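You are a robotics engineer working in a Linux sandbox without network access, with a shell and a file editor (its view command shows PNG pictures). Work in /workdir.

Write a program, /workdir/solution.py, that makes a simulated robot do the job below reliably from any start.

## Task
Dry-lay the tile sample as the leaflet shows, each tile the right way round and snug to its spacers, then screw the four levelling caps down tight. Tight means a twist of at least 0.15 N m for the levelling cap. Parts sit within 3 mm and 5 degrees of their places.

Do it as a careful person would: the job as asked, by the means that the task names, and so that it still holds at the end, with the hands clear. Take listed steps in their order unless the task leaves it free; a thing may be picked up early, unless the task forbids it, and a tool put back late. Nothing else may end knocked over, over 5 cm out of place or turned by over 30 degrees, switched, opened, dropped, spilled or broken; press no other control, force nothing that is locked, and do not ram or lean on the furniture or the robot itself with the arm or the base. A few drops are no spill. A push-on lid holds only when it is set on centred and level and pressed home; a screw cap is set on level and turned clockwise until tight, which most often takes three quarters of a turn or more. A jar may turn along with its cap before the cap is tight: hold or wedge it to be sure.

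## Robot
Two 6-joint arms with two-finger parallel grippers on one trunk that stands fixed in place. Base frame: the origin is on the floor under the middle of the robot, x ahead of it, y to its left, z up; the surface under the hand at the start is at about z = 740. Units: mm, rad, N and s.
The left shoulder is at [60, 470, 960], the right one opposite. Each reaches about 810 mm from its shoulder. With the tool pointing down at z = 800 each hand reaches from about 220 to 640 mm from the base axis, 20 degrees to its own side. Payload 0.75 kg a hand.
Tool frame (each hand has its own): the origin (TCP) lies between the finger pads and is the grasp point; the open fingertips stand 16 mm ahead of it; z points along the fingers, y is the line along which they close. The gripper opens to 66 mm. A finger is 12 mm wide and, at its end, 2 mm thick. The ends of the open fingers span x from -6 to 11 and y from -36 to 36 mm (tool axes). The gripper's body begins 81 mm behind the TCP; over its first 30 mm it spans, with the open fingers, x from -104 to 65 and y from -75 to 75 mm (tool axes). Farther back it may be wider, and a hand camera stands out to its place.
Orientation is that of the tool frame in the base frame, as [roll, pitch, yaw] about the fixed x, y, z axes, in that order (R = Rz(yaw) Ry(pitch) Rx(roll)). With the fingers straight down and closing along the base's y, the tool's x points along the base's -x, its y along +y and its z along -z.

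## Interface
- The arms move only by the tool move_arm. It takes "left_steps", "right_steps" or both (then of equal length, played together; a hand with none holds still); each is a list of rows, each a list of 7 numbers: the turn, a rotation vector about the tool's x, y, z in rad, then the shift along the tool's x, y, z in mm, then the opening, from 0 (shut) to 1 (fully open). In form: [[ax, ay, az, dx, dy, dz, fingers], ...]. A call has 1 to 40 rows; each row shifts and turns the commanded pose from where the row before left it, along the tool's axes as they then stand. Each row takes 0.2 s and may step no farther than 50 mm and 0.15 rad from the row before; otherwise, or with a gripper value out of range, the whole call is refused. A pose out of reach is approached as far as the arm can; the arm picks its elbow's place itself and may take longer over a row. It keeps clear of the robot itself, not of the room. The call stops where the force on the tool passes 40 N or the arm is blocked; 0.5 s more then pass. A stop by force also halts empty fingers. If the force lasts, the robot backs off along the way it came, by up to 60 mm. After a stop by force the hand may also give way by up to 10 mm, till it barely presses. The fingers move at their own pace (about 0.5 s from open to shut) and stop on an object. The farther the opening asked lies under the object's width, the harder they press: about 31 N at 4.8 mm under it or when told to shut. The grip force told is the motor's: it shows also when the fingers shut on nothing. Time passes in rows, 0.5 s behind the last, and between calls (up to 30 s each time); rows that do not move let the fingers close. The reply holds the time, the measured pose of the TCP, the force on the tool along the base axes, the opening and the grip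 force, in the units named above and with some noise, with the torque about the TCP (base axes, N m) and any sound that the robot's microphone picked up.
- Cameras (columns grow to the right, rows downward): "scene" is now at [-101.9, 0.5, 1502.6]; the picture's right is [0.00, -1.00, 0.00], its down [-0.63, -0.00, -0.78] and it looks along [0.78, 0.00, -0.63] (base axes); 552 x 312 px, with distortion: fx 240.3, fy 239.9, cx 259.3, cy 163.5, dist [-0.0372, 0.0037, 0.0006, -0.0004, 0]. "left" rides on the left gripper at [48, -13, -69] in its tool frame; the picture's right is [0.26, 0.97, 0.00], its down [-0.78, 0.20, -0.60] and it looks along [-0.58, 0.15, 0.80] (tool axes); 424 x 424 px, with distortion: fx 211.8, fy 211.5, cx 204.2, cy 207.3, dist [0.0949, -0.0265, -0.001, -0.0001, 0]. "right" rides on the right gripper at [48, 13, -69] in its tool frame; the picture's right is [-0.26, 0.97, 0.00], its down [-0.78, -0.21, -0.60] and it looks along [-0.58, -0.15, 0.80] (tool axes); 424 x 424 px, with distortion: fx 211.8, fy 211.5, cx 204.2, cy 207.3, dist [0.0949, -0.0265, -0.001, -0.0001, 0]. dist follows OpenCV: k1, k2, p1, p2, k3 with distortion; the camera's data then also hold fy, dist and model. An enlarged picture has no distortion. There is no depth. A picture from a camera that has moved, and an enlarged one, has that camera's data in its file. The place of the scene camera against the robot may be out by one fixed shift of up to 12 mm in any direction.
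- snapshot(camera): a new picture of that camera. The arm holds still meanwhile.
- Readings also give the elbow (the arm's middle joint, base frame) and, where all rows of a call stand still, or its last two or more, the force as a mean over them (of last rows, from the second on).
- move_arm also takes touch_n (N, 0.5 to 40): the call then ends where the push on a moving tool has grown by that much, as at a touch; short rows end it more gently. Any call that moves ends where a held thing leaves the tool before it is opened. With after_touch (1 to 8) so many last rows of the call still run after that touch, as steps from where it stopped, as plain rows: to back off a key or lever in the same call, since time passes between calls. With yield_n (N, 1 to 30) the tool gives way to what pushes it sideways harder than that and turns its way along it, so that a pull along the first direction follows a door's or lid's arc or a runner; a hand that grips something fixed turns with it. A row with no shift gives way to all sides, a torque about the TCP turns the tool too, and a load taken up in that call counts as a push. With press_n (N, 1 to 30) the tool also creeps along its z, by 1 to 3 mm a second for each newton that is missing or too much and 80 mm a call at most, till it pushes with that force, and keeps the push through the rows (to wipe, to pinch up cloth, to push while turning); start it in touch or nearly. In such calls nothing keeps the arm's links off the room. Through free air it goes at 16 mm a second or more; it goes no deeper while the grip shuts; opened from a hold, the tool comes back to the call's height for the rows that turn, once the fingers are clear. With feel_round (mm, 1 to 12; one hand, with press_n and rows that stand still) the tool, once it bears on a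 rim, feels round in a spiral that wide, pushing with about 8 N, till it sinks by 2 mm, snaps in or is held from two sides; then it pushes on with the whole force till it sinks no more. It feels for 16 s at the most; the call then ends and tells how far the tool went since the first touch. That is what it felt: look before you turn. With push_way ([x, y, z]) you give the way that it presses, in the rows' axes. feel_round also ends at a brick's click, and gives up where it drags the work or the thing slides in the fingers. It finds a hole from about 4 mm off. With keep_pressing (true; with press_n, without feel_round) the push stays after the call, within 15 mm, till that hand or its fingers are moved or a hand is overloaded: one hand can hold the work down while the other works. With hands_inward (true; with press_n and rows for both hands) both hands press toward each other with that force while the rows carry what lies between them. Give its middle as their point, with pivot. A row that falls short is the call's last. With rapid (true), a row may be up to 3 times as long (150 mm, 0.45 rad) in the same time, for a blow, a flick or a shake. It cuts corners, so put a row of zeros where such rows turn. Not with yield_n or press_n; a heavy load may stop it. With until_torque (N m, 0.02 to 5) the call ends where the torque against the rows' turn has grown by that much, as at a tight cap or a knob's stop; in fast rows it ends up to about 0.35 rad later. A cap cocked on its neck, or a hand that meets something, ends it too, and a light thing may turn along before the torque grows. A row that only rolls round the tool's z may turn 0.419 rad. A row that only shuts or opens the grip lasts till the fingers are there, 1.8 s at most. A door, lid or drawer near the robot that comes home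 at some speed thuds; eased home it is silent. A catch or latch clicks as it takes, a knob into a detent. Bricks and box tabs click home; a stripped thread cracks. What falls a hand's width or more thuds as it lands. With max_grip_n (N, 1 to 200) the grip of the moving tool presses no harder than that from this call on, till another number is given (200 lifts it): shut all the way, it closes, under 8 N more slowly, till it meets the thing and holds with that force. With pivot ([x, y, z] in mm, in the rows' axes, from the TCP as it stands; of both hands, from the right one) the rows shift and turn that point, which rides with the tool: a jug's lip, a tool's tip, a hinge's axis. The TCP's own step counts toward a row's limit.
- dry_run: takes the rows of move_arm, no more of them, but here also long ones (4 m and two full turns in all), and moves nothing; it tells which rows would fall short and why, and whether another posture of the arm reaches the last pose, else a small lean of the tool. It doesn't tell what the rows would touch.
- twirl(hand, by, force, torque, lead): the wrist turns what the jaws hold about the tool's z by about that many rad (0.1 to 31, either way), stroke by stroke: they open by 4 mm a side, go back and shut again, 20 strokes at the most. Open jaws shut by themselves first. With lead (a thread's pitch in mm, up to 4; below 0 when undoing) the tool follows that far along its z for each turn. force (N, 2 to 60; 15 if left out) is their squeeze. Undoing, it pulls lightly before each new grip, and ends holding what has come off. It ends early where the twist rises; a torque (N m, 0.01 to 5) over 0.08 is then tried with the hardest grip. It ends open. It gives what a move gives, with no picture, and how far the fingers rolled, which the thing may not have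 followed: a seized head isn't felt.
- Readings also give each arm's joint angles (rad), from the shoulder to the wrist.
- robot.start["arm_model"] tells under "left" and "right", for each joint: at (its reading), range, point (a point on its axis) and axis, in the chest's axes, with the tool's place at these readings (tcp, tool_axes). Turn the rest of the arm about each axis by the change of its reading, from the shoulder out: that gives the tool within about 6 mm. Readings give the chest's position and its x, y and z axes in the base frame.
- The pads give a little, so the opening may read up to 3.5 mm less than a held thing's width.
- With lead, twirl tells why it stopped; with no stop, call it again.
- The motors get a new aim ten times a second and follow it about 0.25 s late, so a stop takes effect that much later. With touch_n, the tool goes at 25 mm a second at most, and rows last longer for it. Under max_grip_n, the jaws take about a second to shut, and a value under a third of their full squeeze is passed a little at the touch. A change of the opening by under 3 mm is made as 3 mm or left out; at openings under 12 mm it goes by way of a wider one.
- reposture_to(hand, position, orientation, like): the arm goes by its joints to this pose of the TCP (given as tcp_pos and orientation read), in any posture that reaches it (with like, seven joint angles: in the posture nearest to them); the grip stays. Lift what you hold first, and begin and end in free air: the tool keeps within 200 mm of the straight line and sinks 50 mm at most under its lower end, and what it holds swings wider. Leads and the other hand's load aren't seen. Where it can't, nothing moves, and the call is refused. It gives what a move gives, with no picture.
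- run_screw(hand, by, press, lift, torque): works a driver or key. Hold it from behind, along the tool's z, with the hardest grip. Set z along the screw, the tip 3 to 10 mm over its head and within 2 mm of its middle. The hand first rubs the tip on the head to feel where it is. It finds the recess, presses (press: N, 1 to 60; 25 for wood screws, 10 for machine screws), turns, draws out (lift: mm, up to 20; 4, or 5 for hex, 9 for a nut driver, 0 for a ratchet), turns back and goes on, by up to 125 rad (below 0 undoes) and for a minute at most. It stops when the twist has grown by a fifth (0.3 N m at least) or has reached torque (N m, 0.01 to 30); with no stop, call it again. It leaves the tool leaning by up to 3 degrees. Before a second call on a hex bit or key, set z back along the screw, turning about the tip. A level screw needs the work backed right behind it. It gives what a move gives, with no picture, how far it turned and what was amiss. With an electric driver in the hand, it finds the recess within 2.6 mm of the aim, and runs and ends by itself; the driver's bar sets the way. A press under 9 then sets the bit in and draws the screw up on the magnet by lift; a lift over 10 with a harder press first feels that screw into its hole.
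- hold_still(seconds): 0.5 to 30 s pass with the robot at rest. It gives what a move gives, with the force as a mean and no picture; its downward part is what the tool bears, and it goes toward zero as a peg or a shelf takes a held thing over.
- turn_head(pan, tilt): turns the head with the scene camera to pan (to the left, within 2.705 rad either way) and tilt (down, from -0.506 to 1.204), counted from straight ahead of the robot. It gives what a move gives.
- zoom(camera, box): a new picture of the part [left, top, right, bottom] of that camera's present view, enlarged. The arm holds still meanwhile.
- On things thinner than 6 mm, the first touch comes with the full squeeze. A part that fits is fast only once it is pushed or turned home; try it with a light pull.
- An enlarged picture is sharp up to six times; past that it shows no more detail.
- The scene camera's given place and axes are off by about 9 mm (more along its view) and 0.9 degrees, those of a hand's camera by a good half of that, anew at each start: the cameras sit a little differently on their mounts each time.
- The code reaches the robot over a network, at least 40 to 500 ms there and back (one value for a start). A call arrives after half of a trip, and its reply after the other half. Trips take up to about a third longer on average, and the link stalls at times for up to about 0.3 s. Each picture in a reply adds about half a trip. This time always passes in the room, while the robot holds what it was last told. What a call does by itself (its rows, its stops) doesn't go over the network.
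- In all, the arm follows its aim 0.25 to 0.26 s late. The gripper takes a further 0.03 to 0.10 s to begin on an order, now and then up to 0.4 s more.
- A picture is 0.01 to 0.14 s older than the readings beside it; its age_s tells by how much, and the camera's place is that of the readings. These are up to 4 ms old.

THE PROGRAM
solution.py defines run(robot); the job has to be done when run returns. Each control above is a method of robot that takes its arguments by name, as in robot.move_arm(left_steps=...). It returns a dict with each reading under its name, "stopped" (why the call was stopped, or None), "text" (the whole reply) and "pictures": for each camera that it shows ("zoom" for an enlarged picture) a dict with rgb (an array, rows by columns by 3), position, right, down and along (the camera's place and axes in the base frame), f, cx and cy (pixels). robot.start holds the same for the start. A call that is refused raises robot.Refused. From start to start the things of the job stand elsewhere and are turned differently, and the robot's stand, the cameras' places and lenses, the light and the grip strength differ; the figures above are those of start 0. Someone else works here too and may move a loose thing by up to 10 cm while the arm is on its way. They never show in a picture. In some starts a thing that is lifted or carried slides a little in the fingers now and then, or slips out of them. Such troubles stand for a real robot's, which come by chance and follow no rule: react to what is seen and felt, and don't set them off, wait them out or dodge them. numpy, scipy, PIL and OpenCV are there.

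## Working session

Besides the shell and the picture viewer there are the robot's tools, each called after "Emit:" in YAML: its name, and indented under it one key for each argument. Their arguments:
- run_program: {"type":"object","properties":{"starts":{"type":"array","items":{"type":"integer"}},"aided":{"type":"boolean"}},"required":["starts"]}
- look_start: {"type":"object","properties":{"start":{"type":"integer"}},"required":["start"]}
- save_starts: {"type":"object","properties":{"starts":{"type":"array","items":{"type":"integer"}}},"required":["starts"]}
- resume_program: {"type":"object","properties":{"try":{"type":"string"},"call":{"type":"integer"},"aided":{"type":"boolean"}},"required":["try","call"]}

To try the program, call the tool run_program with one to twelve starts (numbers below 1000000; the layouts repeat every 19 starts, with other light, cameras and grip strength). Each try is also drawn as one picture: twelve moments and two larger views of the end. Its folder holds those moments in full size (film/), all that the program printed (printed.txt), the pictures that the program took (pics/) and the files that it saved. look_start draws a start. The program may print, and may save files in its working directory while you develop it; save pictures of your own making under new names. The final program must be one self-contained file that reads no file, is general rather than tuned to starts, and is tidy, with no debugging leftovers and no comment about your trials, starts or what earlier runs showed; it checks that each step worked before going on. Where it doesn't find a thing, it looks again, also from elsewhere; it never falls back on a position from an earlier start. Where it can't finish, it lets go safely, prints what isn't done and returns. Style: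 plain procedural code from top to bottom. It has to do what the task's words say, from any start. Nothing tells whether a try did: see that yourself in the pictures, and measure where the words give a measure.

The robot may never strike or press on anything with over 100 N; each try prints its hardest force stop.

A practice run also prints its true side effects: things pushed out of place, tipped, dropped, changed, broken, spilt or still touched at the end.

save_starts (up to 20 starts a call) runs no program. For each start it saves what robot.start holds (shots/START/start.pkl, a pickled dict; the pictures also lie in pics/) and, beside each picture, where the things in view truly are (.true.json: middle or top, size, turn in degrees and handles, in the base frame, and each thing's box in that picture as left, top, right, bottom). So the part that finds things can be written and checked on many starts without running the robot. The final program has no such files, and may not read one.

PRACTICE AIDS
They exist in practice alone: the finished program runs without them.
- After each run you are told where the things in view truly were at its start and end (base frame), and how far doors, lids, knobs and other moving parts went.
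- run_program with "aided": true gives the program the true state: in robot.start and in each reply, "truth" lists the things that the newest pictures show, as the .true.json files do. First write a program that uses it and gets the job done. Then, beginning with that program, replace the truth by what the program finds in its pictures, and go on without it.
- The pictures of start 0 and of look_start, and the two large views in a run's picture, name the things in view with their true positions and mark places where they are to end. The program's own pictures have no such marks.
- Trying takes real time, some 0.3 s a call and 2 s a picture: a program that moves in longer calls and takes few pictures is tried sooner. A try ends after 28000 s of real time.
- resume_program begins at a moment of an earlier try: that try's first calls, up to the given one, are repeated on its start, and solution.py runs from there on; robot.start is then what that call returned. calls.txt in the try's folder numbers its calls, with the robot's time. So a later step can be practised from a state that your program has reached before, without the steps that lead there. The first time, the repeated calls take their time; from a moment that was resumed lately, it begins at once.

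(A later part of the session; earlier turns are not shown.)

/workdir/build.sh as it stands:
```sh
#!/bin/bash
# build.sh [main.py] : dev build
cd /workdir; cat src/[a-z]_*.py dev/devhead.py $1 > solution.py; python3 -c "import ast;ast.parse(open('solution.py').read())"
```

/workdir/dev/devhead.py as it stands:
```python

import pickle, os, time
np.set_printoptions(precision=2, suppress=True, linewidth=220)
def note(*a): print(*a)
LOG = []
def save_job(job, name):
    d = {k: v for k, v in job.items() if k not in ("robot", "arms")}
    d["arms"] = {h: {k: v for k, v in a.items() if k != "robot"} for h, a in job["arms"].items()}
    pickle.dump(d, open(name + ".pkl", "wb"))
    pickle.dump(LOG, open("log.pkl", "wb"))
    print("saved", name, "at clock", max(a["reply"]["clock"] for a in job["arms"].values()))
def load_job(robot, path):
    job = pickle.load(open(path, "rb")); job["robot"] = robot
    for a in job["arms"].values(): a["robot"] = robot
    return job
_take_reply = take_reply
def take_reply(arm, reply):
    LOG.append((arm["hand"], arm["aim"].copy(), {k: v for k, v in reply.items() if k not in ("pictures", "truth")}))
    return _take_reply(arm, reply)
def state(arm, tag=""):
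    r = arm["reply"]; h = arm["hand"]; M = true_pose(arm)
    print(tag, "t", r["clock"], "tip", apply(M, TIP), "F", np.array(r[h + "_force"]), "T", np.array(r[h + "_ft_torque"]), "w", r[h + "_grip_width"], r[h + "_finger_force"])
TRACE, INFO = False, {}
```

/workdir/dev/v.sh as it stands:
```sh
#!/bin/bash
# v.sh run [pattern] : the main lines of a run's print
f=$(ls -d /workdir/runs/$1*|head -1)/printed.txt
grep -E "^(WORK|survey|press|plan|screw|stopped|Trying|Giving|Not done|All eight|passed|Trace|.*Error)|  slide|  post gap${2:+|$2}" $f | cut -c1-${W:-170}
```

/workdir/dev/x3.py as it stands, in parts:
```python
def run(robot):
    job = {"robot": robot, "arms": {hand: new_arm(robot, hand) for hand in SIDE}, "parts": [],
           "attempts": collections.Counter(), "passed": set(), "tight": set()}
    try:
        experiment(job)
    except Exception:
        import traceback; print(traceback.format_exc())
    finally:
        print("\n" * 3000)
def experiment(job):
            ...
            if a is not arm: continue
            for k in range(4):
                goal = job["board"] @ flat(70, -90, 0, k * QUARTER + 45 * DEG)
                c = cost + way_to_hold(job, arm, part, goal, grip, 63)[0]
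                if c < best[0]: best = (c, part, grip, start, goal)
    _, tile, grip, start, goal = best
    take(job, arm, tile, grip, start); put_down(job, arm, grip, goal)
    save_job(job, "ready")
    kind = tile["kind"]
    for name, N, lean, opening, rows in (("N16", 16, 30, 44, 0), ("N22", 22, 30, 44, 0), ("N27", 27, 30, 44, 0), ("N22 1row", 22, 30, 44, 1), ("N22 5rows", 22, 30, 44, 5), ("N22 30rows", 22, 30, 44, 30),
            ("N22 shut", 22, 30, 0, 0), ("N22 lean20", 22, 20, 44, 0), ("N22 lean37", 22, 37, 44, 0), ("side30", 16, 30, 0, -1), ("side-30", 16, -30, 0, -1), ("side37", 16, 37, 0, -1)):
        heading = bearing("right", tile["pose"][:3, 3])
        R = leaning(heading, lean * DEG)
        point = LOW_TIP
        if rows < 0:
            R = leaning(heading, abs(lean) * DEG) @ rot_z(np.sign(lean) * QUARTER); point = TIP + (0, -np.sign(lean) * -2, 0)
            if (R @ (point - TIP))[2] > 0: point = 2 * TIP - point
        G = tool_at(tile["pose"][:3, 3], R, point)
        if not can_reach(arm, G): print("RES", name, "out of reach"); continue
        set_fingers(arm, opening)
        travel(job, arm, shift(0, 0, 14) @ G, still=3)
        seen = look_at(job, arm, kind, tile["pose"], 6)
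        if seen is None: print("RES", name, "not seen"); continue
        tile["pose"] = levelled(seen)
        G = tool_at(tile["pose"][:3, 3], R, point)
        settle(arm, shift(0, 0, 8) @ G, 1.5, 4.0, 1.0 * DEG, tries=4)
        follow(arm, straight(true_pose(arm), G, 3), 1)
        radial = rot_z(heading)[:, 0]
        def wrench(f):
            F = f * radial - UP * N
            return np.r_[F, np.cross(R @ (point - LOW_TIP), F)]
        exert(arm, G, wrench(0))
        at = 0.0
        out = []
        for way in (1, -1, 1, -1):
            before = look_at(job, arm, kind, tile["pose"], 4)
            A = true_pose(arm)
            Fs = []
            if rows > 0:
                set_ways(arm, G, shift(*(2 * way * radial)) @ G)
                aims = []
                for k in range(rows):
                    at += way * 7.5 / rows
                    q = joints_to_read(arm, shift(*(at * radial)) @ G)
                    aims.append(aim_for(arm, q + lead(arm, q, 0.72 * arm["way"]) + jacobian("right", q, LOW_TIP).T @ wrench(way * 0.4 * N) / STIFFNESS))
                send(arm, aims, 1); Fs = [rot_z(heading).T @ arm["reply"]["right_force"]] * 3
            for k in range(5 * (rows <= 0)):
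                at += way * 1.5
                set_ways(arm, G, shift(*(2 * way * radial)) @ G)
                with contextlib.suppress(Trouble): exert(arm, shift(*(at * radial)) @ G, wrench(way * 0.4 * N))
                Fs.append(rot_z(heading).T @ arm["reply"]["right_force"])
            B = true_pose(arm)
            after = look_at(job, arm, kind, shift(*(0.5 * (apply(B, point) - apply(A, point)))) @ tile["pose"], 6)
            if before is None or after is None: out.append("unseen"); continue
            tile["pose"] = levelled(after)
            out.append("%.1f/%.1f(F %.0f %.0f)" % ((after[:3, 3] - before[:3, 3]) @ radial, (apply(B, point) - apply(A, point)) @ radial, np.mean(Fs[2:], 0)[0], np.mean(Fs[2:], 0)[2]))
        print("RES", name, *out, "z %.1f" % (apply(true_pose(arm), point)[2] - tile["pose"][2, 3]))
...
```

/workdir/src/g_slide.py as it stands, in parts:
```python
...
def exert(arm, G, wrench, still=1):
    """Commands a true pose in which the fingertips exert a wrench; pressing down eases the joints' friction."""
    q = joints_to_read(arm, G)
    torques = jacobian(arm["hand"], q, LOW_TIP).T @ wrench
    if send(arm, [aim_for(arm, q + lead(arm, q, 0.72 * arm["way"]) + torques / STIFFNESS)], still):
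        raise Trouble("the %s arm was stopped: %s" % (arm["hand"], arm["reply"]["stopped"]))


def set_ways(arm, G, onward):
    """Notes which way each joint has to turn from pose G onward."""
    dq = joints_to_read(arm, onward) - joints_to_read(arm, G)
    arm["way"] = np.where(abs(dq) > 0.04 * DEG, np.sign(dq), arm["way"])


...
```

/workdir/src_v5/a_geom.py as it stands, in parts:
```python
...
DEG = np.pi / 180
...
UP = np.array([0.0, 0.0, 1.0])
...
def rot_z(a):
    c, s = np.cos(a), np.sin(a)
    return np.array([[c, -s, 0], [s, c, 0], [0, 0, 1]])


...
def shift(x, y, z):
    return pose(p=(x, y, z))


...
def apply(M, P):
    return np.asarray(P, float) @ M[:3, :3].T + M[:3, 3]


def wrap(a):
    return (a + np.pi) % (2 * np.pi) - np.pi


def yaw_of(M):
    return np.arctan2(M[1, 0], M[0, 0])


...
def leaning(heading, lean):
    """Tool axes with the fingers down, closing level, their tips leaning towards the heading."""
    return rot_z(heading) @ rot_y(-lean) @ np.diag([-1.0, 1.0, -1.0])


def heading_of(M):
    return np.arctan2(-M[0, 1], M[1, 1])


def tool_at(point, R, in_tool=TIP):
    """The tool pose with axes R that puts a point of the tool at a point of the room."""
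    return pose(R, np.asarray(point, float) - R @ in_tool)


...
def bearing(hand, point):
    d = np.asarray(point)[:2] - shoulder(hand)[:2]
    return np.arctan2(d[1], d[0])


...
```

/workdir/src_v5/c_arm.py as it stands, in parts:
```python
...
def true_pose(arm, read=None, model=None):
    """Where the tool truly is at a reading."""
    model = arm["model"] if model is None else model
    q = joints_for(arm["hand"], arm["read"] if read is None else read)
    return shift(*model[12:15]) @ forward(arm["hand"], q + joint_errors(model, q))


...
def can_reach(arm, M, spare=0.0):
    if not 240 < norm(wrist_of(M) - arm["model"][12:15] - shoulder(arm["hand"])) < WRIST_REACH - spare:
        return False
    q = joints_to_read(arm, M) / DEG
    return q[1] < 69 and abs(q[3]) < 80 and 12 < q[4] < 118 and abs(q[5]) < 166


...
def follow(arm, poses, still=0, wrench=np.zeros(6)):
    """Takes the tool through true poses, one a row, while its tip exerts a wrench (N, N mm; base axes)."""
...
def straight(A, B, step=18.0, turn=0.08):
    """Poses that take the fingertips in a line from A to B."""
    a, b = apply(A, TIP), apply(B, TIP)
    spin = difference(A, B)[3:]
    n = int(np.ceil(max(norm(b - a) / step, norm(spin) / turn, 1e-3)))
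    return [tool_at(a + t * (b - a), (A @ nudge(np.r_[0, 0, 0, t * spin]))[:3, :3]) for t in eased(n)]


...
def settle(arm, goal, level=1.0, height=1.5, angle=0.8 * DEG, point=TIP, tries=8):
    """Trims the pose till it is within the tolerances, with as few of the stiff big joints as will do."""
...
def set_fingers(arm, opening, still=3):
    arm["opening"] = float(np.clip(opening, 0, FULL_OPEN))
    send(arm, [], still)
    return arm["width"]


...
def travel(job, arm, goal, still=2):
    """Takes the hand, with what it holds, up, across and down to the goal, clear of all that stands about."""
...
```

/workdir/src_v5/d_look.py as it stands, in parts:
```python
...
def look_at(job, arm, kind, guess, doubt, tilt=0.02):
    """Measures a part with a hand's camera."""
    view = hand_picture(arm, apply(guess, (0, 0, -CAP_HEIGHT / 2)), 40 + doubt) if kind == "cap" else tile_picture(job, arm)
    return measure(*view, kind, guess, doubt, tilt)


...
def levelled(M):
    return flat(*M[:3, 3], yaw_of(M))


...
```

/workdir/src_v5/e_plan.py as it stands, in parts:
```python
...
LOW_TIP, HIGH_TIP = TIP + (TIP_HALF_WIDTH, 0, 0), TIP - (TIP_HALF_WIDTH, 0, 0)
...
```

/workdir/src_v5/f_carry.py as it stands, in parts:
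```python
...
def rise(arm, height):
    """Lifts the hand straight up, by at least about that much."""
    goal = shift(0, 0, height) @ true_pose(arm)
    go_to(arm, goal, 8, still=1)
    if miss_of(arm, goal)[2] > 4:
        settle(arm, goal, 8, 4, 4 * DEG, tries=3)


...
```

```bash
cd /workdir && W=125 dev/v.sh 040_start13 dragged | sed 's/  */ /g'; W=125 dev/v.sh 040_start10 dragged | sed 's/  */ /g' | head -150
```

```text
survey EEEEKKKKCCCC min share 1.00
survey EEEEKKKKCCCC min share 1.00
WORK ('edge', 0) 1
plan edge 0 cost 41.7 of 38.8 left arrives [530.28 339.87]
press plan left ((42, -20, 20, -8, 12), 0) cost 40.6
 slide edge 0 [15.18 49.64 -2.37] slip [-1.54 -0.49 -0.01] rim 7 room 21 t 165 [15.73 24.64 -2.44]
 dragged 24.7 slipped 0.3 est 0.24
 slide edge 0 [16.33 25.18 -2.83] slip [-1.33 -0.3 0.09] rim 7 room 11 t 171 [16.4 11.18 -2.62]
 dragged 13.6 slipped 0.3 est 0.16
 slide edge 0 [17.57 11.47 -3.09] slip [-1.14 -0.59 0.12] rim 7 room 5 t 175 [16.56 3.5 -2.5 ]
survey EEEEKKKKCCCC min share 1.00 e0(18.0 10.9 -3.1)
WORK ('edge', 0) 2
press plan left ((39, 0, 50, 0, 0), 0) cost 17.4
 slide edge 0 [18.33 10.73 -2.76] slip [ 0.59 0.21 -0.16] rim 5 room 14 t 203 [16.39 3.5 -2.5 ]
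 dragged 6.9 slipped 0.6 est 0.13
 slide edge 0 [17.11 4.44 -2.21] slip [ 1.19 -0.02 -0.47] rim 6 room 7 t 218 [ 8.1 0.86 -2.5 ]
 dragged 12.8 slipped 0.3 est 0.09
 slide edge 0 [ 6.21 -2.16 -3.07] slip [ 1.08 0.31 -0.57] rim 6 room 3 t 219 [1.71 0. 0.92]
 slide edge 0 [ 1.26 -0.64 -1.44] slip [ 2.4 -0.51 -0.02] rim 6 room 4 t 220 [-2.5 0. 0.43]
 slide edge 0 [ 0.43 0.13 -0. ] slip [ 5.74 -1.15 0.55] rim 5 room 2 t 222 snug
survey EEEEKKKKCCCC min share 1.00 e0(-0.1 0.3 -0.1)
WORK ('edge', 1) 1
plan edge 1 cost 8.4 of 5.6 left arrives [401.32 173.26]
press plan left ((30, -6, 50, 0, 0), 0) cost 5.3
 slide edge 1 [13.8 -9.19 2.48] slip [-0.3 0.85 -0.03] rim 8 room 21 t 274 [16.26 -3.5 2.5 ]
 dragged 5.6 slipped 0.3 est 0.07
 slide edge 1 [16.07 -4.64 2.62] slip [-0.44 0.61 -0.12] rim 8 room 13 t 275 [ 8.3 -0.64 2.5 ]
 dragged 12.3 slipped 0.8 est 0.07
 slide edge 1 [6.78 1.53 2.76] slip [ 0.28 0.38 -0.12] rim 9 room 8 t 285 [ 2.28 0. -0.83]
 slide edge 1 [4.23 0.3 2.07] slip [1.33 0.98 1.72] rim 7 room 6 t 289 [-0.27 0. -0.62]
 slide edge 1 [1.24 0.16 1.35] slip [1.99 1.28 3. ] rim 7 room 4 t 298 [-2.5 0. -0.4]
 slide edge 1 [-0.25 -0.03 -0.06] slip [3. 1.56 2.44] rim 7 room 3 t 316 snug
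survey EEEEKKKKCCCC min share 0.98 e0(-0.1 0.3 -0.1) e1(-0.4 -0.0 -0.1)
WORK ('edge', 3) 1
plan edge 3 cost 13.0 of 8.6 right arrives [ 380.54 -312.78]
press plan right ((30, 6, 43, 0, 0), 0) cost 4.8
 slide edge 3 [25.64 -9.46 2.41] slip [-0.27 -0.54 0.12] rim 11 room 20 t 370 [16.22 -3.5 2.5 ]
 dragged 10.6 slipped 0.3 est 0.05
 slide edge 3 [16.93 -3.51 2.12] slip [-0.55 -0.33 0.2 ] rim 11 room 14 t 373 [ 8.05 -0.91 2.5 ]
 dragged 8.7 slipped 0.3 est 0.05
 slide edge 3 [ 8.89 -0.5 2.12] slip [-0.63 -0.63 0.09] rim 11 room 15 t 376 [7.39 2.09 2.5 ]
 dragged 3.8 slipped 1.1 est 0.05
 slide edge 3 [7.5 1.92 2.96] slip [ 0.33 -1.21 1.02] rim 11 room 11 t 377 [ 3. 0. -0.89]
 slide edge 3 [3.76 0.14 0.16] slip [ 0.89 -1.7 2.46] rim 10 room 5 t 387 [-2.5 0. -0.05]
 slide edge 3 [-0.5 0.22 -0.33] slip [ 1.27 -1.79 3.01] rim 9 room 5 t 402 snug
survey EEEEKKKKCCCC min share 0.98 e0(-0.1 0.3 -0.1) e1(-0.4 -0.0 -0.1) e3(-0.3 0.1 -0.1)
WORK ('edge', 2) 1
plan edge 2 cost 16.4 of 5.3 right arrives [ 492.76 -160.57]
press plan left ((23, 6, 50, 0, 0), 0) cost 4.3
 slide edge 2 [12.28 6.92 -2.26] slip [ 0.36 -0.9 -0.01] rim 7 room 10 t 482 [ 9.62 -2.17 -2.5 ]
 dragged 10.0 slipped 0.3 est 0.04
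 slide edge 2 [ 9.46 -2.39 -2.38] slip [ 0.53 -0.69 0.19] rim 7 room 8 t 484 [4.96 0. 0.71]
 slide edge 2 [ 5.56 -0.47 -1.4 ] slip [ 0.25 -0.93 -0.26] rim 6 room 5 t 485 [-2.5 0. 0.42]
 slide edge 2 [-0.32 0.12 -0.25] slip [ 1.73 -1.23 -0.97] rim 6 room 4 t 504 snug
survey EEEEKKKKCCCC min share 0.98 e0(-0.1 0.3 -0.1) e1(-0.4 -0.0 -0.1) e2(-0.5 0.3 -0.1) e3(-0.3 0.1 -0.1)
All eight tiles are laid and all four caps are tight.
passed {('edge', 0): 2, ('edge', 1): 1, ('edge', 3): 1, ('edge', 2): 1}
survey EEEEKKKKCCCC min share 1.00
survey EEEEKKKKCCCC min share 1.00
WORK ('edge', 0) 1
plan edge 0 cost 22.6 of 21.7 right arrives [ 556.05 -268.26]
press plan right ((30, -6, 50, 0, 0), 0) cost 7.1
 slide edge 0 [ 15.81 -30.25 2.96] slip [-1.88 0.19 0.16] rim 2 room 10 t 205 [ 15.99 -23.26 2.84]
 dragged 8.0 slipped 2.4 est 0.36
 slide edge 0 [ 16.04 -24.48 3.3 ] slip [-2.48 -2.09 0.89] rim 2 room 14 t 208 [ 16.16 -20.49 3.15]
 dragged 3.6 slipped 2.0 est 0.36
 slide edge 0 [ 16.37 -23.1 3.15] slip [-2.98 -4. 1.42] rim -0 room 17 t 212 [ 16.42 -19.1 3.01]
survey EEEEKKKKCCCC min share 0.98 e0(16.4 -22.8 3.2)
WORK ('edge', 0) 2
press plan right ((35, -6, 50, 0, 0), 0) cost 2.8
 slide edge 0 [ 16.45 -22.76 3.11] slip [-0.03 0.83 0.13] rim 1 room 14 t 242 [ 16.51 -12.76 2.79]
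 dragged 9.7 slipped 3.0 est 0.34
 slide edge 0 [ 17.75 -16.45 3.27] slip [-0.45 -2.18 0.72] rim 2 room 18 t 247 [ 17.42 -12.46 3.03]
 dragged 3.5 slipped 1.5 est 0.34
 slide edge 0 [ 17.51 -14.36 3.59] slip [-1.2 -3.49 1.37] rim 0 room 15 t 252 [ 17.26 -10.37 3.19]
survey EEEEKKKKCCCC min share 1.00 e0(17.5 -14.1 3.5)
WORK ('edge', 0) 3
press plan right ((35, 6, 50, 0, 0), 0) cost 4.2
 slide edge 0 [ 17.71 -13.85 3.46] slip [-0.11 0.28 -0.02] rim 4 room 14 t 284 [16.75 -3.5 2.5 ]
 dragged 10.0 slipped 5.3 est 0.41
 slide edge 0 [17.98 -9.18 3.04] slip [-1.5 -4.81 0.79] rim 2 room 14 t 292 [17. -5.3 2.67]
 dragged 3.7 slipped 1.8 est 0.41
 slide edge 0 [18.15 -7.33 3. ] slip [-1.44 -6.61 1.35] rim 1 room 12 t 298 [14.89 -5.01 2.83]
survey EEEEKKKKCCCC min share 1.00 e0(17.7 -7.0 3.3)
WORK ('edge', 0) 4
press plan right ((35, 6, 50, 0, 0), 0) cost 4.6
 slide edge 0 [18.07 -6.7 3.13] slip [ 0.24 -0.19 -0.27] rim 5 room 9 t 330 [ 8.54 -0.37 2.5 ]
 dragged 11.1 slipped 8.4 est 0.55
 slide edge 0 [15.95 -4.61 3.2 ] slip [ 7.46 -4.49 1.01] rim 2 room 6 t 340 [12.49 -2.6 2.87]
 dragged 3.5 slipped 1.4 est 0.55
 slide edge 0 [14.21 -3.73 3.05] slip [ 8.83 -4.95 1.45] rim 1 room 4 t 350 [10.75 -1.72 2.72]
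survey EEEEKKKKCCCC min share 1.00 e0(13.1 -4.2 2.9)
WORK ('edge', 0) 5
press plan right ((35, 6, 50, 0, 0), 0) cost 5.2
 slide edge 0 [13.8 -3.5 3.15] slip [0.53 0.16 0.06] rim 8 room 13 t 382 [17.55 -3.5 2.5 ]
 dragged 3.5 slipped 3.0 est 0.55
 slide edge 0 [14.03 -3.4 3.14] slip [-2.45 -0.45 0.27] rim 6 room 13 t 387 [17.54 -3.4 2.5 ]
 dragged 3.0 slipped 1.1 est 0.55
 slide edge 0 [15.76 -3.73 2.96] slip [-3.55 -0.53 0.32] rim 6 room 11 t 389 [ 8.46 -0.47 2.5 ]
 dragged 8.0 slipped 1.4 est 0.40
 slide edge 0 [ 9.75 -1.74 3.63] slip [-2.16 -0.75 1.17] rim 6 room 7 t 391 [8.25 2.9 2.5 ]
 dragged 4.6 slipped 1.9 est 0.40
 slide edge 0 [9.46 0.66 4.09] slip [-1.2 -2.42 3.22] rim 5 room 5 t 407 [7.96 3.14 2.5 ]
 dragged 2.4 slipped 1.1 est 0.40
 slide edge 0 [8.91 2.03 3.91] slip [-0.68 -3.4 4.74] rim 4 room 4 t 417 [ 4.41 0. -1.17]
 slide edge 0 [5.67 1.6 3.24] slip [ 2.67 -2.23 5.93] rim 4 room 1 t 419 [ 1.9 0.26 -0.29]
survey EEEEKKKKCCCC min share 1.00 e0(4.7 1.0 3.0)
WORK ('edge', 0) 6
press plan right ((35, 0, 43, 0, 0), 0) cost 4.8
 slide edge 0 [5.5 1.63 3.05] slip [0.54 0.07 0.14] rim 10 room 7 t 451 [ 1. 0. -0.91]
 slide edge 0 [3.66 1.25 2.51] slip [4.93 2.47 1.07] rim 7 room 8 t 452 [-0.84 0. -0.75]
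 slide edge 0 [1.8 0.94 1.97] slip [10.02 4.02 1.67] rim 3 room 4 t 454 [-2.5 0. -0.59]
 slide edge 0 [1.19 0.55 1.48] slip [15.35 5.85 2.33] rim -2 room 3 t 456 [-2.5 0. -0.45]
survey EEEEKKKKCCCC min share 1.00 e0(0.6 0.1 1.1)
WORK ('edge', 1) 1
plan edge 1 cost 6.3 of 5.4 left arrives [492.55 314.83]
press plan left ((30, 0, 43, 0, 0), 0) cost 4.3
 slide edge 1 [10.81 1.39 -2.39] slip [0.86 1.63 0.12] rim 10 room 18 t 529 [ 9.31 -2.23 -2.5 ]
 dragged 4.3 slipped 1.0 est 0.40
 slide edge 1 [ 9.73 -1.09 -2.32] slip [1.27 2.58 0.16] rim 9 room 13 t 531 [5.23 0. 0.7 ]
 slide edge 1 [ 7.9 -0.63 -2.21] slip [ 4.33 2.83 -2.66] rim 5 room 9 t 540 [3.4 0. 0.66]
 slide edge 1 [ 5.88 -0.74 -2.16] slip [ 6.52 2.46 -5.49] rim 2 room 6 t 550 [1.38 0. 0.65]
 slide edge 1 [ 3.86 -0.65 -1.96] slip [ 8.26 2.52 -7.76] rim 0 room 4 t 561 [-0.12 -0.24 -0.37]
survey EEEEKKKKCCCC min share 1.00 e0(0.6 0.1 1.1) e1(3.5 -0.9 -2.0)
WORK ('edge', 1) 2
press plan left ((30, 0, 43, 0, 0), 0) cost 4.0
Trying anew: the tile does not lie as expected.
survey EEEEKKKKCCCC min share 1.00 e0(0.6 0.1 1.1) e1(32.2 -10.3 -5.2)
WORK ('edge', 1) 3
press plan left ((23, -12, 50, 0, 0), 0) cost 5.3
 slide edge 1 [ 31.61 -10.09 -5. ] slip [ 0.28 0.28 -0.06] rim 4 room 23 t 622 [20.78 -1.23 -3.37]
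 dragged 24.4 slipped 6.4 est 0.35
 slide edge 1 [17.97 1.63 -6.21] slip [ 6.14 -2.25 -1.65] rim 4 room 23 t 636 [29. 3.5 -2.5]
 dragged 12.0 slipped 2.0 est 0.27
 slide edge 1 [27.6 3.56 -4.39] slip [ 4.26 -2.99 -2.22] rim 3 room 13 t 639 [17.22 3.5 -2.5 ]
 dragged 10.1 slipped 8.7 est 0.51
 slide edge 1 [26.6 3.35 -4.66] slip [12.57 -0.26 -3.87] rim -4 room 10 t 646 [22.6 3.4 -3.92]
survey EEEEKKKKCCCC min share 1.00 e0(0.6 0.1 1.2) e1(26.4 3.3 -5.3)
WORK ('edge', 1) 4
press plan left ((30, -6, 50, 0, 0), 0) cost 5.1
 slide edge 1 [24.91 3.45 -4.51] slip [1.88 0.98 0.07] rim 1 room 16 t 676 [15. 3.5 -2.5]
 dragged 9.5 slipped 3.2 est 0.44
 slide edge 1 [19.6 3.48 -5.01] slip [ 4.95 1.94 -1.21] rim 4 room 26 t 680 [29. 3.5 -2.5]
 dragged 9.2 slipped 3.7 est 0.43
 slide edge 1 [24.69 3.7 -4.26] slip [ 1.38 0.84 -2.04] rim 4 room 18 t 684 [17.15 3.5 -2.5 ]
 dragged 7.1 slipped 1.1 est 0.32
 slide edge 1 [19.14 3.13 -4.54] slip [ 2.38 1.27 -3.24] rim 6 room 27 t 690 [29. 3.5 -2.5]
 dragged 9.6 slipped 2.9 est 0.31
 slide edge 1 [25.45 3.99 -3.5 ] slip [-0.49 0.63 -3.67] rim 6 room 19 t 693 [16.77 3.5 -2.5 ]
 dragged 8.2 slipped 1.1 est 0.24
 slide edge 1 [18.55 2.77 -3.94] slip [ 0.46 1.25 -4.66] rim 5 room 13 t 701 [ 8.92 -0.06 -2.5 ]
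 dragged 10.1 slipped 3.6 est 0.29
 slide edge 1 [12.54 0.85 -4.04] slip [ 3.89 2.36 -5.55] rim 4 room 14 t 705 [10.47 -3.11 -2.5 ]
 dragged 5.0 slipped 2.4 est 0.29
 slide edge 1 [11.16 -0.91 -3.94] slip [ 5.62 3.98 -6.48] rim 2 room 9 t 708 [ 7.17 -0.65 -2.44]
 dragged 3.5 slipped 1.1 est 0.29
 slide edge 1 [ 8.4 -0.88 -3.83] slip [ 6.6 4.56 -7.31] rim 1 room 6 t 710 [ 4.48 -0.11 0.51]
survey EEEEKKKKCCCC min share 1.00 e0(0.6 0.1 1.1) e1(8.2 -0.9 -3.9)
WORK ('edge', 1) 5
press plan left ((30, -6, 50, 0, 0), 0) cost 3.2
 slide edge 1 [ 7.85 -0.94 -3.75] slip [ 1.05 0.7 -0.05] rim 8 room 8 t 741 [3.35 0. 1.13]
 slide edge 1 [ 7.58 -0.91 -3.74] slip [ 4.91 -0.31 -4.89] rim 3 room 4 t 752 [3.08 0. 1.12]
 slide edge 1 [ 7.41 -0.85 -3.7 ] slip [ 8.75 -0.95 -9.17] rim -2 room 2 t 761 [ 3.48 -0.11 0.5 ]
survey EEEEKKKKCCCC min share 1.00 e0(0.6 0.1 1.2) e1(7.4 -1.0 -3.8)
WORK ('edge', 1) 6
press plan left ((30, -6, 50, 0, 0), 0) cost 3.4
 slide edge 1 [ 7.08 -1.05 -3.54] slip [1.74 0.77 0.03] rim 7 room 8 t 792 [2.58 0. 1.06]
 slide edge 1 [ 7.07 -0.93 -3.55] slip [ 6.15 0.27 -4.29] rim 2 room 3 t 802 [2.57 0. 1.06]
 slide edge 1 [ 6.99 -0.92 -3.57] slip [10.08 -1.04 -8.27] rim -3 room 1 t 807 [ 3.07 -0.12 0.47]
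survey EEEEKKKKCCCC min share 1.00 e0(0.6 0.1 1.1) e1(6.9 -1.1 -3.6)
WORK ('edge', 1) 7
press plan left ((30, -6, 50, 0, 0), 0) cost 3.5
 slide edge 1 [ 6.51 -1.22 -3.41] slip [1.12 0.13 0.19] rim 8 room 7 t 837 [2.01 0. 1.02]
 slide edge 1 [ 6.47 -1.06 -3.45] slip [ 5.28 -1.08 -4.19] rim 3 room 3 t 847 [1.97 0. 1.04]
 slide edge 1 [ 6.46 -0.95 -3.53] slip [ 9.33 -1.18 -8.24] rim -2 room 1 t 851 [ 2.54 -0.12 0.46]
survey EEEEKKKKCCCC min share 1.00 e0(0.6 0.1 1.2) e1(6.1 -1.3 -3.5)
WORK ('edge', 1) 8
press plan left ((30, -6, 50, 0, 0), 0) cost 3.7
 slide edge 1 [ 5.91 -1.15 -3.37] slip [0.9 0.57 0.12] rim 7 room 7 t 883 [1.41 0. 1.01]
 slide edge 1 [ 4.44 -1.4 -2.98] slip [ 3.62 0.24 -3.31] rim 5 room 4 t 893 [-0.06 0. 0.89]
 slide edge 1 [ 3.25 -1.17 -2.82] slip [ 7.84 -0.63 -6.19] rim 0 room -0 t 897 [-0.62 -0.16 0.33]
survey EEEEKKKKCCCC min share 1.00 e0(0.6 0.1 1.1) e1(3.0 -1.3 -2.8)
WORK ('edge', 1) 9
press plan left ((30, 0, 43, 0, 0), 0) cost 4.0
 slide edge 1 [ 2.66 -1.43 -2.76] slip [ 0.11 -0.3 0.18] rim 11 room 14 t 928 [7. 0. 0.83]
 dragged 6.7 slipped 3.1 est 0.36
 slide edge 1 [ 6.21 -0.36 -1.04] slip [-2.79 -1.34 0.66] rim 9 room 9 t 930 [-2.5 0. 0.31]
 slide edge 1 [ 5.96 -0.39 -0.96] slip [ 5.67 -2.03 -0.83] rim 2 room 1 t 944 [-2.5 0. 0.29]
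 slide edge 1 [ 1.97 -0.22 -0.99] slip [ 9.36 -2.43 -2.02] rim 0 room -0 t 955 [-2.02 -0.02 0.16]
survey EEEEKKKKCCCC min share 1.00 e0(0.6 0.1 1.1) e1(1.7 -0.4 -1.0)
WORK ('edge', 3) 1
plan edge 3 cost 7.5 of 5.0 right arrives [ 370.24 -402.23]
press plan right ((30, 6, 50, 0, 0), 0) cost 5.1
 slide edge 3 [11.48 4.14 -2.68] slip [ 0.17 -0.89 -0.04] rim 7 room 11 t 1033 [ 9.82 -2.39 -2.5 ]
 dragged 8.8 slipped 2.5 est 0.33
 slide edge 3 [10.54 -2.41 -2.58] slip [ 0.11 1.57 -0.08] rim 7 room 9 t 1035 [6.04 0. 0.77]
 slide edge 3 [ 8.5 -1.13 -2.36] slip [ 2.03 1.1 -2.76] rim 6 room 6 t 1038 [4. 0. 0.71]
 slide edge 3 [ 6.77 -0.34 -1.97] slip [ 4.15 -0.14 -4.7 ] rim 4 room 3 t 1042 [-2.5 0. 0.59]
 slide edge 3 [ 4.49 -0.4 -2.01] slip [ 9.63 -0.74 -6.76] rim 2 room 1 t 1063 [ 0.5 -0.05 0.3 ]
Not done: laying the near edge tile, laying the right edge tile.
passed {('edge', 0): 6, ('edge', 1): 9, ('edge', 3): 1}
```

```bash
cd /workdir && awk '/t 741/,/t 761/' runs/040_start10/printed.txt | grep -E "slide|     at" | cut -c1-130 | sed 's/  */ /g'; awk '/t 930/,/t 955/' runs/040_start10/printed.txt | grep -E "slide|     at" | cut -c1-130| sed 's/  */ /g'; W=125 dev/v.sh 040_start5 dragged | sed 's/  */ /g' | sed -n 3,200p | grep -v -E "^(survey|dragged| dragged)" | cut -c1-110 | head -90
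```

```text
 slide edge 1 [ 7.85 -0.94 -3.75] slip [ 1.05 0.7 -0.05] rim 8 room 8 t 741 [3.35 0. 1.13]
 at [ 7.28 -0.99 -2.14] lag -0.1 fr 6.6 F [-10.28 6.34 19.5 ] ur 0.56 F rock -7 -22 roll 0.08
 at [ 6.15 -1.05 -0.64] lag -0.3 fr 7.0 F [-10.86 6.32 19.1 ] ur 0.54 F rock -15 -27 roll 0.10
 at [ 5.64 -0.81 0.49] lag -0.5 fr 7.4 F [-8.56 8.26 18.9 ] ur 0.50 F rock -67 -174 roll 0.19
 at [ 5.05 -0.83 1.03] lag -0.7 fr 7.6 F [-12.66 7.61 19.4 ] ur 0.52 F rock -14 177 roll -0.09
 at [ 4.87 -0.35 0.99] lag -0.7 fr 7.9 F [-5.83 8.8 18. ] ur 0.50 F rock -63 -164 roll 0.16
 at [ 4.67 -0.35 0.99] lag -0.7 fr 8.1 F [-6.04 8.86 17.2 ] ur 0.55 F rock -108 -151 roll 0.16
 at [ 4.34 -0.19 1.16] lag -0.7 fr 8.2 F [-10.27 7.64 19.9 ] ur 0.55 F rock -62 156 roll -0.05
 at [ 3.93 -0.09 1.16] lag -0.7 fr 8.3 F [-10.7 7.77 18.1 ] ur 0.56 F rock -8 178 roll -0.06
 slide edge 1 [ 7.58 -0.91 -3.74] slip [ 4.91 -0.31 -4.89] rim 3 room 4 t 752 [3.08 0. 1.12]
 at [ 6.1 -0.86 -2.63] lag -0.1 fr 6.4 F [-13.66 4.86 20.5 ] ur 0.56 F rock -15 -23 roll -0.01
 at [ 5.37 -1.12 -1.3 ] lag -0.4 fr 6.8 F [-11.86 6.58 18.7 ] ur 0.54 F rock -29 -45 roll 0.02
 at [ 4.18 -0.94 -0.02] lag -0.8 fr 6.8 F [-3.95 7. 19.9 ] ur 0.49 F rock -2 89 roll -0.05
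 at [ 3.66 -0.72 0.5 ] lag -1.1 fr 6.9 F [-9.27 7.52 18.4 ] ur 0.48 F rock -28 -85 roll 0.07
 at [ 3.66 -0.72 0.5 ] lag -1.4 fr 7.0 F [-8.65 8.17 18.9 ] ur 0.49 F rock -47 -66 roll 0.07
 at [ 3.45 -0.7 0.61] lag -1.7 fr 7.1 F [-5.03 7.47 17.7 ] ur 0.49 F rock -71 -80 roll 0.06
 slide edge 1 [ 7.41 -0.85 -3.7 ] slip [ 8.75 -0.95 -9.17] rim -2 room 2 t 761 [ 3.48 -0.11 0.5 ]
 slide edge 1 [ 6.21 -0.36 -1.04] slip [-2.79 -1.34 0.66] rim 9 room 9 t 930 [-2.5 0. 0.31]
 at [ 6.01 -0.43 0.15] lag 0.4 fr 6.6 F [-12.13 6. 20.5 ] ur 0.69 F rock -36 -126 roll 0.16
 at [ 4.77 -0.74 0.26] lag 0.2 fr 7.2 F [-13.91 6.03 18.9 ] ur 0.68 F rock -82 -153 roll 0.15
 at [ 3.34 -1.07 0.79] lag -0.2 fr 7.8 F [-12.09 6.75 19. ] ur 0.64 F rock -87 -17 roll 0.07
 at [ 1.18 -0.46 0.85] lag -0.3 fr 8.2 F [-9.93 7.12 19.8 ] ur 0.60 F rock -59 94 roll -0.03
 at [ 0.16 -0.65 0.8 ] lag -0.5 fr 8.6 F [-12.38 5.99 18.9 ] ur 0.66 F rock -8 171 roll -0.13
 at [-0.86 -0.27 0.68] lag -0.6 fr 8.7 F [-11.31 7.98 18.8 ] ur 0.63 F rock -15 -26 roll -0.13
 at [-1.04 -0.27 0.62] lag -0.7 fr 9.0 F [-9.88 7.17 18.9 ] ur 0.67 F rock -3 41 roll -0.03
 at [-1.35 -0.16 0.62] lag -0.8 fr 9.2 F [-10.25 7.65 19. ] ur 0.67 F rock -2 3 roll -0.03
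 at [-1.55 -0.16 0.62] lag -0.8 fr 9.3 F [-6.07 7.4 17.7 ] ur 0.68 F rock 40 142 roll -0.03
 at [-2.28 0.22 0.56] lag -0.7 fr 9.2 F [-3.33 7.69 16.2 ] ur 0.68 F rock 76 118 roll -0.03
 slide edge 1 [ 5.96 -0.39 -0.96] slip [ 5.67 -2.03 -0.83] rim 2 room 1 t 944 [-2.5 0. 0.29]
 at [ 2.35 -0.19 -0.67] lag 0.4 fr 6.0 F [-12.86 5.94 19.8 ] ur 0.69 F rock 34 -140 roll 0.18
 at [ 0.53 -0.82 -0.45] lag 0.1 fr 6.3 F [-14. 5.61 20.8 ] ur 0.69 F rock 40 21 roll 0.07
 at [ 0.01 -0.74 -0.03] lag -0.1 fr 6.7 F [-11.89 6.08 19.7 ] ur 0.61 F rock 41 5 roll 0.10
 at [-0.31 -0.62 0.08] lag -0.4 fr 7.1 F [-9.42 6.34 19.5 ] ur 0.62 F rock 46 15 roll 0.09
 at [-0.85 -0.72 0.16] lag -0.7 fr 7.3 F [-7.03 6.82 18.8 ] ur 0.63 F rock 47 2 roll 0.04
 at [-1.15 -0.62 0.16] lag -0.9 fr 7.5 F [-8.88 7.06 19.4 ] ur 0.62 F rock 39 -25 roll 0.04
 at [-1.58 -0.42 0.22] lag -1.1 fr 7.7 F [-5.07 7.29 17.7 ] ur 0.63 F rock 40 4 roll 0.03
 at [-1.89 -0.32 0.22] lag -1.2 fr 7.7 F [-5.57 7.35 17. ] ur 0.65 F rock 24 -54 roll 0.03
 slide edge 1 [ 1.97 -0.22 -0.99] slip [ 9.36 -2.43 -2.02] rim 0 room -0 t 955 [-2.02 -0.02 0.16]
WORK ('edge', 0) 1
plan edge 0 cost 25.3 of 22.2 right arrives [ 521.55 -329.71]
press plan right ((30, -6, 50, 0, 0), 0) cost 9.4
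 slide edge 0 [ 14.82 -32.16 2.94] slip [-0.94 0.21 0.03] rim 1 room 10 t 187 [ 15.23 -25.17 2.83]
 slide edge 0 [ 15.63 -28.77 2.88] slip [-2.32 -3.23 0.71] rim -1 room 14 t 191 [ 15.76 -24.77 2.82]
WORK ('edge', 0) 2
press plan right ((35, -6, 50, 0, 0), 0) cost 6.7
 slide edge 0 [ 15.61 -28.48 2.94] slip [-1.59 -0.21 0.14] rim 3 room 8 t 217 [ 15.75 -24.48 2.87]
 slide edge 0 [ 15.99 -27.72 3. ] slip [-1.96 -2.72 0.49] rim -0 room 11 t 220 [ 16.08 -23.72 2.91]
WORK ('edge', 0) 3
press plan right ((35, -6, 50, 0, 0), 0) cost 5.0
 slide edge 0 [ 16.03 -27.49 3. ] slip [ 0.22 -0.27 0.2 ] rim 2 room 9 t 244 [ 16.11 -23.49 2.91]
 slide edge 0 [ 16.26 -26.34 3.2 ] slip [-0.69 -2.22 1.06] rim 0 room 12 t 247 [ 16.32 -22.34 3.08]
WORK ('edge', 0) 4
press plan right ((35, -6, 50, 0, 0), 0) cost 4.5
 slide edge 0 [ 16.56 -26.08 3.07] slip [-0.2 -0.46 -0.36] rim 2 room 9 t 274 [ 16.55 -22.08 2.97]
 slide edge 0 [ 16.96 -23.76 2.78] slip [-0.47 -1.96 -0.21] rim 1 room 13 t 275 [ 16.85 -19.76 2.72]
WORK ('edge', 0) 5
press plan right ((35, -6, 50, 0, 0), 0) cost 4.1
 slide edge 0 [ 16.79 -23.52 2.96] slip [-1.07 -0.76 0.01] rim 2 room 12 t 299 [ 16.73 -19.52 2.87]
 slide edge 0 [ 17.5 -22.3 2.83] slip [-1.61 -3.09 0.12] rim -0 room 16 t 301 [ 17.28 -18.31 2.76]
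WORK ('edge', 0) 6
press plan right ((35, 0, 50, 0, 0), 0) cost 3.1
 slide edge 0 [ 17.7 -21.85 2.97] slip [-0.06 -0.53 -0.1 ] rim 2 room 12 t 325 [ 17.25 -14.86 2.79]
 slide edge 0 [ 17.97 -16.92 3.05] slip [-0.27 -2.03 0.32] rim 2 room 15 t 330 [ 17.55 -12.95 2.89]
 slide edge 0 [ 18.37 -15.75 3.15] slip [-1.04 -4.39 0.62] rim -0 room 17 t 334 [ 17.8 -11.79 2.94]
WORK ('edge', 0) 7
press plan right ((39, 0, 50, 0, 0), 0) cost 2.9
 slide edge 0 [ 18.16 -15.82 2.99] slip [-0.13 0.24 0.21] rim 1 room 15 t 359 [16.84 -5.9 2.6 ]
 slide edge 0 [ 17.95 -11.48 3.28] slip [-1.27 -4.64 0.99] rim -1 room 13 t 364 [17.31 -7.53 2.89]
WORK ('edge', 0) 8
press plan right ((35, 12, 50, 0, 0), 0) cost 6.7
 slide edge 0 [ 18.24 -10.77 3.21] slip [-2.06 -1.27 0.04] rim 4 room 12 t 391 [16.62 -3.5 2.5 ]
 slide edge 0 [11.87 -1.62 4.2 ] slip [-0.84 -7.06 1.7 ] rim 0 room 4 t 404 [10.68 2.2 2.85]
WORK ('edge', 0) 9
press plan right ((39, 6, 43, 0, 0), 0) cost 7.7
 slide edge 0 [11.56 -0.39 4.42] slip [-0.77 0.21 -0.11] rim 9 room 10 t 429 [10.06 3.32 2.5 ]
 slide edge 0 [11.29 -0.23 4.29] slip [-0.53 -2.74 2.51] rim 6 room 7 t 439 [9.79 3.25 2.5 ]
 slide edge 0 [11.19 0.29 4.1 ] slip [ 1.32 -5.66 4.72] rim 3 room 4 t 451 [9.69 3.15 2.5 ]
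 slide edge 0 [10.89 0.64 3.82] slip [ 2.37 -7.43 6.72] rim 1 room 1 t 462 [9.39 3. 2.5 ]
WORK ('edge', 0) 10
press plan right ((35, 6, 50, 0, 0), 0) cost 7.3
 slide edge 0 [10.92 0.87 3.87] slip [-0.82 -1.41 -0.28] rim 6 room 5 t 487 [ 6.42 0. -1.16]
 slide edge 0 [9.38 0.63 3.88] slip [ 2.79 -0.89 1.07] rim 6 room 3 t 488 [7.88 3.03 2.5 ]
 slide edge 0 [9.08 1.16 3.83] slip [ 4.31 -1.63 2.6 ] rim 5 room 1 t 493 [ 5.21 0.16 -0.46]
 slide edge 0 [6.98 1.1 3.36] slip [ 7.84 -0.82 3.34] rim 4 room 1 t 494 [ 3.1 0.15 -0.41]
WORK ('edge', 0) 11
press plan right ((39, 6, 50, 0, 0), 0) cost 6.2
 slide edge 0 [6.81 1.39 3.6 ] slip [-0.59 -0.8 0.04] rim 7 room 5 t 519 [ 2.31 0. -1.08]
 slide edge 0 [5.69 1.26 3.11] slip [4.36 0.83 0.96] rim 6 room 5 t 520 [ 1.19 0. -0.93]
 slide edge 0 [4.73 0.95 2.99] slip [10.32 2.73 2.08] rim 1 room 2 t 522 [ 0.82 0.12 -0.39]
WORK ('edge', 0) 12
press plan right ((35, 6, 50, 0, 0), 0) cost 5.8
 slide edge 0 [5.05 1.51 3.21] slip [-1.02 -0.67 0.26] rim 7 room 4 t 549 [ 0.55 0. -0.96]
 slide edge 0 [2.92 1.15 2.59] slip [2.63 0.58 1.28] rim 7 room 4 t 550 [-1.58 0. -0.78]
 slide edge 0 [1.25 0.73 2. ] slip [7.12 1.97 2.16] rim 4 room 1 t 551 [-2.5 0. -0.6]
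 slide edge 0 [0.81 0.33 1.33] slip [11.38 2.96 2.74] rim -0 room -0 t 552 [-2.5 0. -0.4]
WORK ('edge', 1) 1
plan edge 1 cost 19.8 of 16.8 left arrives [410.04 217.52]
press plan right ((35, 0, 50, 0, 0), 0) cost 3.5
 slide edge 1 [30.84 10.7 -2.63] slip [-0.65 -0.65 0.07] rim 5 room 12 t 630 [18.3 4.48 -2.52]
 slide edge 1 [26.26 9.13 -2.54] slip [ 6.06 4.31 -0.41] rim 2 room 13 t 638 [20.16 5.69 -2.51]
 slide edge 1 [21.3 6.69 -2.41] slip [ 6.96 4.01 -0.41] rim 3 room 8 t 646 [16.22 3.5 -2.5 ]
 slide edge 1 [17.38 5.09 -2.94] slip [ 9.7 4.75 -0.68] rim 1 room 6 t 648 [13.82 3.26 -2.76]
WORK ('edge', 1) 2
press plan right ((35, 0, 50, 0, 0), 0) cost 3.2
 slide edge 1 [17.2 5.13 -2.7 ] slip [-0.45 -0.48 -0.01] rim 7 room 11 t 674 [ 8.33 0.6 -2.5 ]
 slide edge 1 [15.58 3.68 -2.88] slip [ 6.08 2.86 -0.24] rim 3 room 7 t 684 [11.92 2.06 -2.68]
 slide edge 1 [12.63 3.06 -3.19] slip [ 7.33 3.9 -0.38] rim 3 room 3 t 685 [11. -0.59 -2.75]
 slide edge 1 [12.06 0.99 -2.84] slip [ 7.5 4.98 -0.53] rim 2 room -0 t 694 [ 9.94 -2.41 -2.51]
WORK ('edge', 1) 3
press plan right ((35, 0, 50, 0, 0), 0) cost 3.7
 slide edge 1 [12.03 0.86 -2.55] slip [ 0.04 -0.59 0.21] rim 8 room 9 t 719 [ 9.76 -2.32 -2.5 ]
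 slide edge 1 [ 9.41 -2.23 -3.03] slip [ 2.3 3.31 -0.11] rim 5 room 3 t 730 [4.91 0. 0.91]
 slide edge 1 [ 4.71 -0.58 -2.55] slip [ 4.24 2.77 -0.68] rim 4 room 2 t 731 [0.21 0. 0.76]
 slide edge 1 [ 4.38 -0.7 -2.78] slip [ 9.08 0.85 -2.23] rim 0 room 0 t 732 [ 0.43 -0.09 0.39]
WORK ('edge', 1) 4
press plan right ((30, 0, 50, 0, 0), 0) cost 4.1
 slide edge 1 [ 4.11 -0.59 -2.41] slip [-0.61 0.03 -0.37] rim 8 room 5 t 758 [-0.39 0. 0.72]
 slide edge 1 [ 0.36 -0.05 -1.31] slip [ 0.82 -0.57 -0.85] rim 8 room 5 t 759 [-2.5 0. 0.39]
 slide edge 1 [ 0.22 -0.02 -1.06] slip [ 4.85 -0.89 -1.47] rim 5 room 2 t 760 snug
Not done: laying the left edge tile, laying the near edge tile, laying the right edge tile.
passed {('edge', 0): 12, ('edge', 1): 4}
```

```bash
cd /workdir && ls dev/ds_*; python3 - <<'E'
s=open('dev/x3.py').read()
head=s[:s.index("    kind = tile[\"kind\"]")].replace('"tight": set()}','"tight": set(), "slip": 0.3}')
body='''    kind = tile["kind"]
    # name, N, opening, angle from radial, length, turn, feed-forward share
    for name, N, opening, ang, length, turn, mu in (("r6", 16, 44, 0, 6, 0, .4), ("r12", 16, 30, 0, 12, 0, .4), ("r12N10", 10, 30, 0, 12, 0, .4), ("d8", 16, 36, 45, 8, 0, .4), ("t8", 16, 36, 90, 8, 0, .4), ("t8 mu.45", 16, 36, 90, 8, 0, .45),
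            ("turn8", 16, 56, 0, 0, 8, .4), ("turn8 N22", 22, 56, 0, 0, 8, .4), ("r6 turn4", 16, 50, 0, 6, 4, .4), ("r6 turn8", 16, 50, 0, 6, 8, .4), ("r3 turn8", 16, 50, 0, 3, 8, .4), ("r6 N22", 22, 44, 0, 6, 0, .4)):
        heading = bearing("right", tile["pose"][:3, 3])
        R = leaning(heading, 30 * DEG)
        G = tool_at(tile["pose"][:3, 3], R, LOW_TIP)
        if not can_reach(arm, G): print("RES", name, "out of reach"); continue
        set_fingers(arm, opening)
        travel(job, arm, shift(0, 0, 14) @ G, still=3)
        seen = look_at(job, arm, kind, tile["pose"], 6)
        if seen is None: print("RES", name, "not seen"); continue
        tile["pose"] = levelled(seen)
        G = tool_at(tile["pose"][:3, 3], R, LOW_TIP)
        settle(arm, shift(0, 0, 8) @ G, 1.5, 4.0, 1.0 * DEG, tries=4)
        follow(arm, straight(true_pose(arm), G, 3), 1)
        z = tile["pose"][2, 3]
        exert(arm, true_pose(arm), np.r_[0, 0, -N, 0, 0, 0])
        out = []
        before = look_at(job, arm, kind, tile["pose"], 4)
        for way in (1, -1, -1, 1):
            A = true_pose(arm)
            d = way * rot_z(heading + ang * DEG)[:, 0]
            p = apply(A, LOW_TIP); p[2] = z
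            T = tool_at(p + length * d, leaning(heading_of(A) + way * turn * DEG, 30 * DEG), LOW_TIP)
            share = np.r_[length, 25 * turn * DEG]; share /= norm(share)
            set_ways(arm, A, T)
            with contextlib.suppress(Trouble): exert(arm, T, np.r_[mu * N * share[0] * d - UP * N, UP * way * mu * N * 25 * share[1]])
            B = true_pose(arm)
            after = look_at(job, arm, kind, shift(*(0.6 * (apply(B, LOW_TIP) - apply(A, LOW_TIP)))) @ tile["pose"], 6)
            if before is None or after is None: out.append("unseen"); before = after; continue
            tile["pose"] = levelled(after)
            Q = rot_z(heading + ang * DEG).T * way
            m, f = Q @ (after[:3, 3] - before[:3, 3]), Q @ (apply(B, LOW_TIP) - apply(A, LOW_TIP))
            out.append("[%.1f/%.1f %.1f/%.1f y %.1f/%.1f]" % (m[0], f[0], m[1], f[1], way * wrap(yaw_of(after) - yaw_of(before)) / DEG, way * wrap(heading_of(B) - heading_of(A)) / DEG))
            before = after
        print("RES", name, *out)
        G = true_pose(arm)
        exert(arm, G, np.zeros(6), 0)
        rise(arm, 20)
'''
open('dev/x5.py','w').write(head+body)
E
./build.sh dev/x5.py
```

```text
dev/ds_032_start0.pkl
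dev/ds_032_start7.pkl
dev/ds_035_start13.pkl
dev/ds_035_start18.pkl
dev/ds_035_start9.pkl
```

Emit:
run_program:
  starts: [10,5]
  aided: true

```text
start 10: the program ran to its end; ended at 375 s after 260 calls; force stops 0; side effects: none; picture: runs/041_start10/film.png
truly, at the start (base frame, mm): edge tile middle [358.0, 186.0, 748.0], turned 146.0 degrees; corner tile middle [365.0, 330.0, 748.0], turned -38.0 degrees; edge tile middle [370.0, -387.0, 748.0], turned -30.0 degrees; corner tile middle [362.0, -235.0, 748.0], turned -108.0 degrees; edge tile middle [492.0, 328.0, 748.0], turned 78.0 degrees; corner tile middle [482.0, 198.0, 748.0], turned -108.0 degrees; edge tile middle [556.0, -254.0, 748.0], turned -111.0 degrees; corner tile middle [553.0, -380.0, 748.0], turned 130.0 degrees; levelling cap middle [611.0, 369.0, 754.0], turned 13.0 degrees; levelling cap middle [645.0, 209.0, 754.0], turned 16.0 degrees; levelling cap middle [635.0, -251.0, 754.0], turned 47.0 degrees; levelling cap middle [691.0, -322.0, 754.0], turned -20.0 degrees
truly, at the end (base frame, mm): edge tile middle [358.0, 186.0, 748.0], turned 146.0 degrees; corner tile middle [365.0, 330.0, 748.0], turned -38.0 degrees; edge tile middle [370.0, -387.0, 748.0], turned -30.0 degrees; corner tile middle [362.0, -235.0, 748.0], turned -108.0 degrees; edge tile middle [492.0, 328.0, 748.0], turned 78.0 degrees; corner tile middle [482.0, 198.0, 748.0], turned -108.0 degrees; edge tile middle [556.0, -254.0, 748.0], turned -111.0 degrees; corner tile middle [544.0, -131.0, 760.0], turned 131.0 degrees; levelling cap middle [611.0, 369.0, 754.0], turned 13.0 degrees; levelling cap middle [645.0, 209.0, 754.0], turned 16.0 degrees; levelling cap middle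 [635.0, -251.0, 754.0], turned 47.0 degrees; leaflet middle [792.0, -56.0, 873.0], turned -89.0 degrees

start 5: the program ran to its end; ended at 273 s after 259 calls; force stops 0; side effects: none; picture: runs/041_start5/film.png
truly, at the start (base frame, mm): edge tile middle [435.0, 120.0, 748.0], turned -44.0 degrees; corner tile middle [512.0, 308.0, 748.0], turned -91.0 degrees; edge tile middle [404.0, -504.0, 748.0], turned 77.0 degrees; corner tile middle [390.0, -330.0, 748.0], turned 35.0 degrees; edge tile middle [426.0, 215.0, 748.0], turned -172.0 degrees; corner tile middle [554.0, 162.0, 748.0], turned -5.0 degrees; edge tile middle [537.0, -331.0, 748.0], turned 60.0 degrees; corner tile middle [510.0, -451.0, 748.0], turned -154.0 degrees; levelling cap middle [607.0, 334.0, 754.0], turned -64.0 degrees; levelling cap middle [558.0, 84.0, 754.0], turned -37.0 degrees; levelling cap middle [663.0, -248.0, 754.0], turned 63.0 degrees; levelling cap middle [729.0, -368.0, 754.0], turned -161.0 degrees
truly, at the end (base frame, mm): edge tile middle [435.0, 120.0, 748.0], turned -44.0 degrees; corner tile middle [512.0, 308.0, 748.0], turned -91.0 degrees; edge tile middle [404.0, -504.0, 748.0], turned 77.0 degrees; corner tile middle [390.0, -330.0, 748.0], turned 35.0 degrees; edge tile middle [426.0, 215.0, 748.0], turned -172.0 degrees; corner tile middle [554.0, 162.0, 748.0], turned -5.0 degrees; edge tile middle [556.0, -188.0, 760.0], turned 126.0 degrees; corner tile middle [510.0, -451.0, 748.0], turned -154.0 degrees; levelling cap middle [607.0, 334.0, 754.0], turned -64.0 degrees; levelling cap middle [558.0, 84.0, 754.0], turned -37.0 degrees; levelling cap middle [663.0, -248.0, 754.0], turned 63.0 degrees; leaflet middle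 [815.0, -16.0, 873.0], turned -90.0 degrees
```

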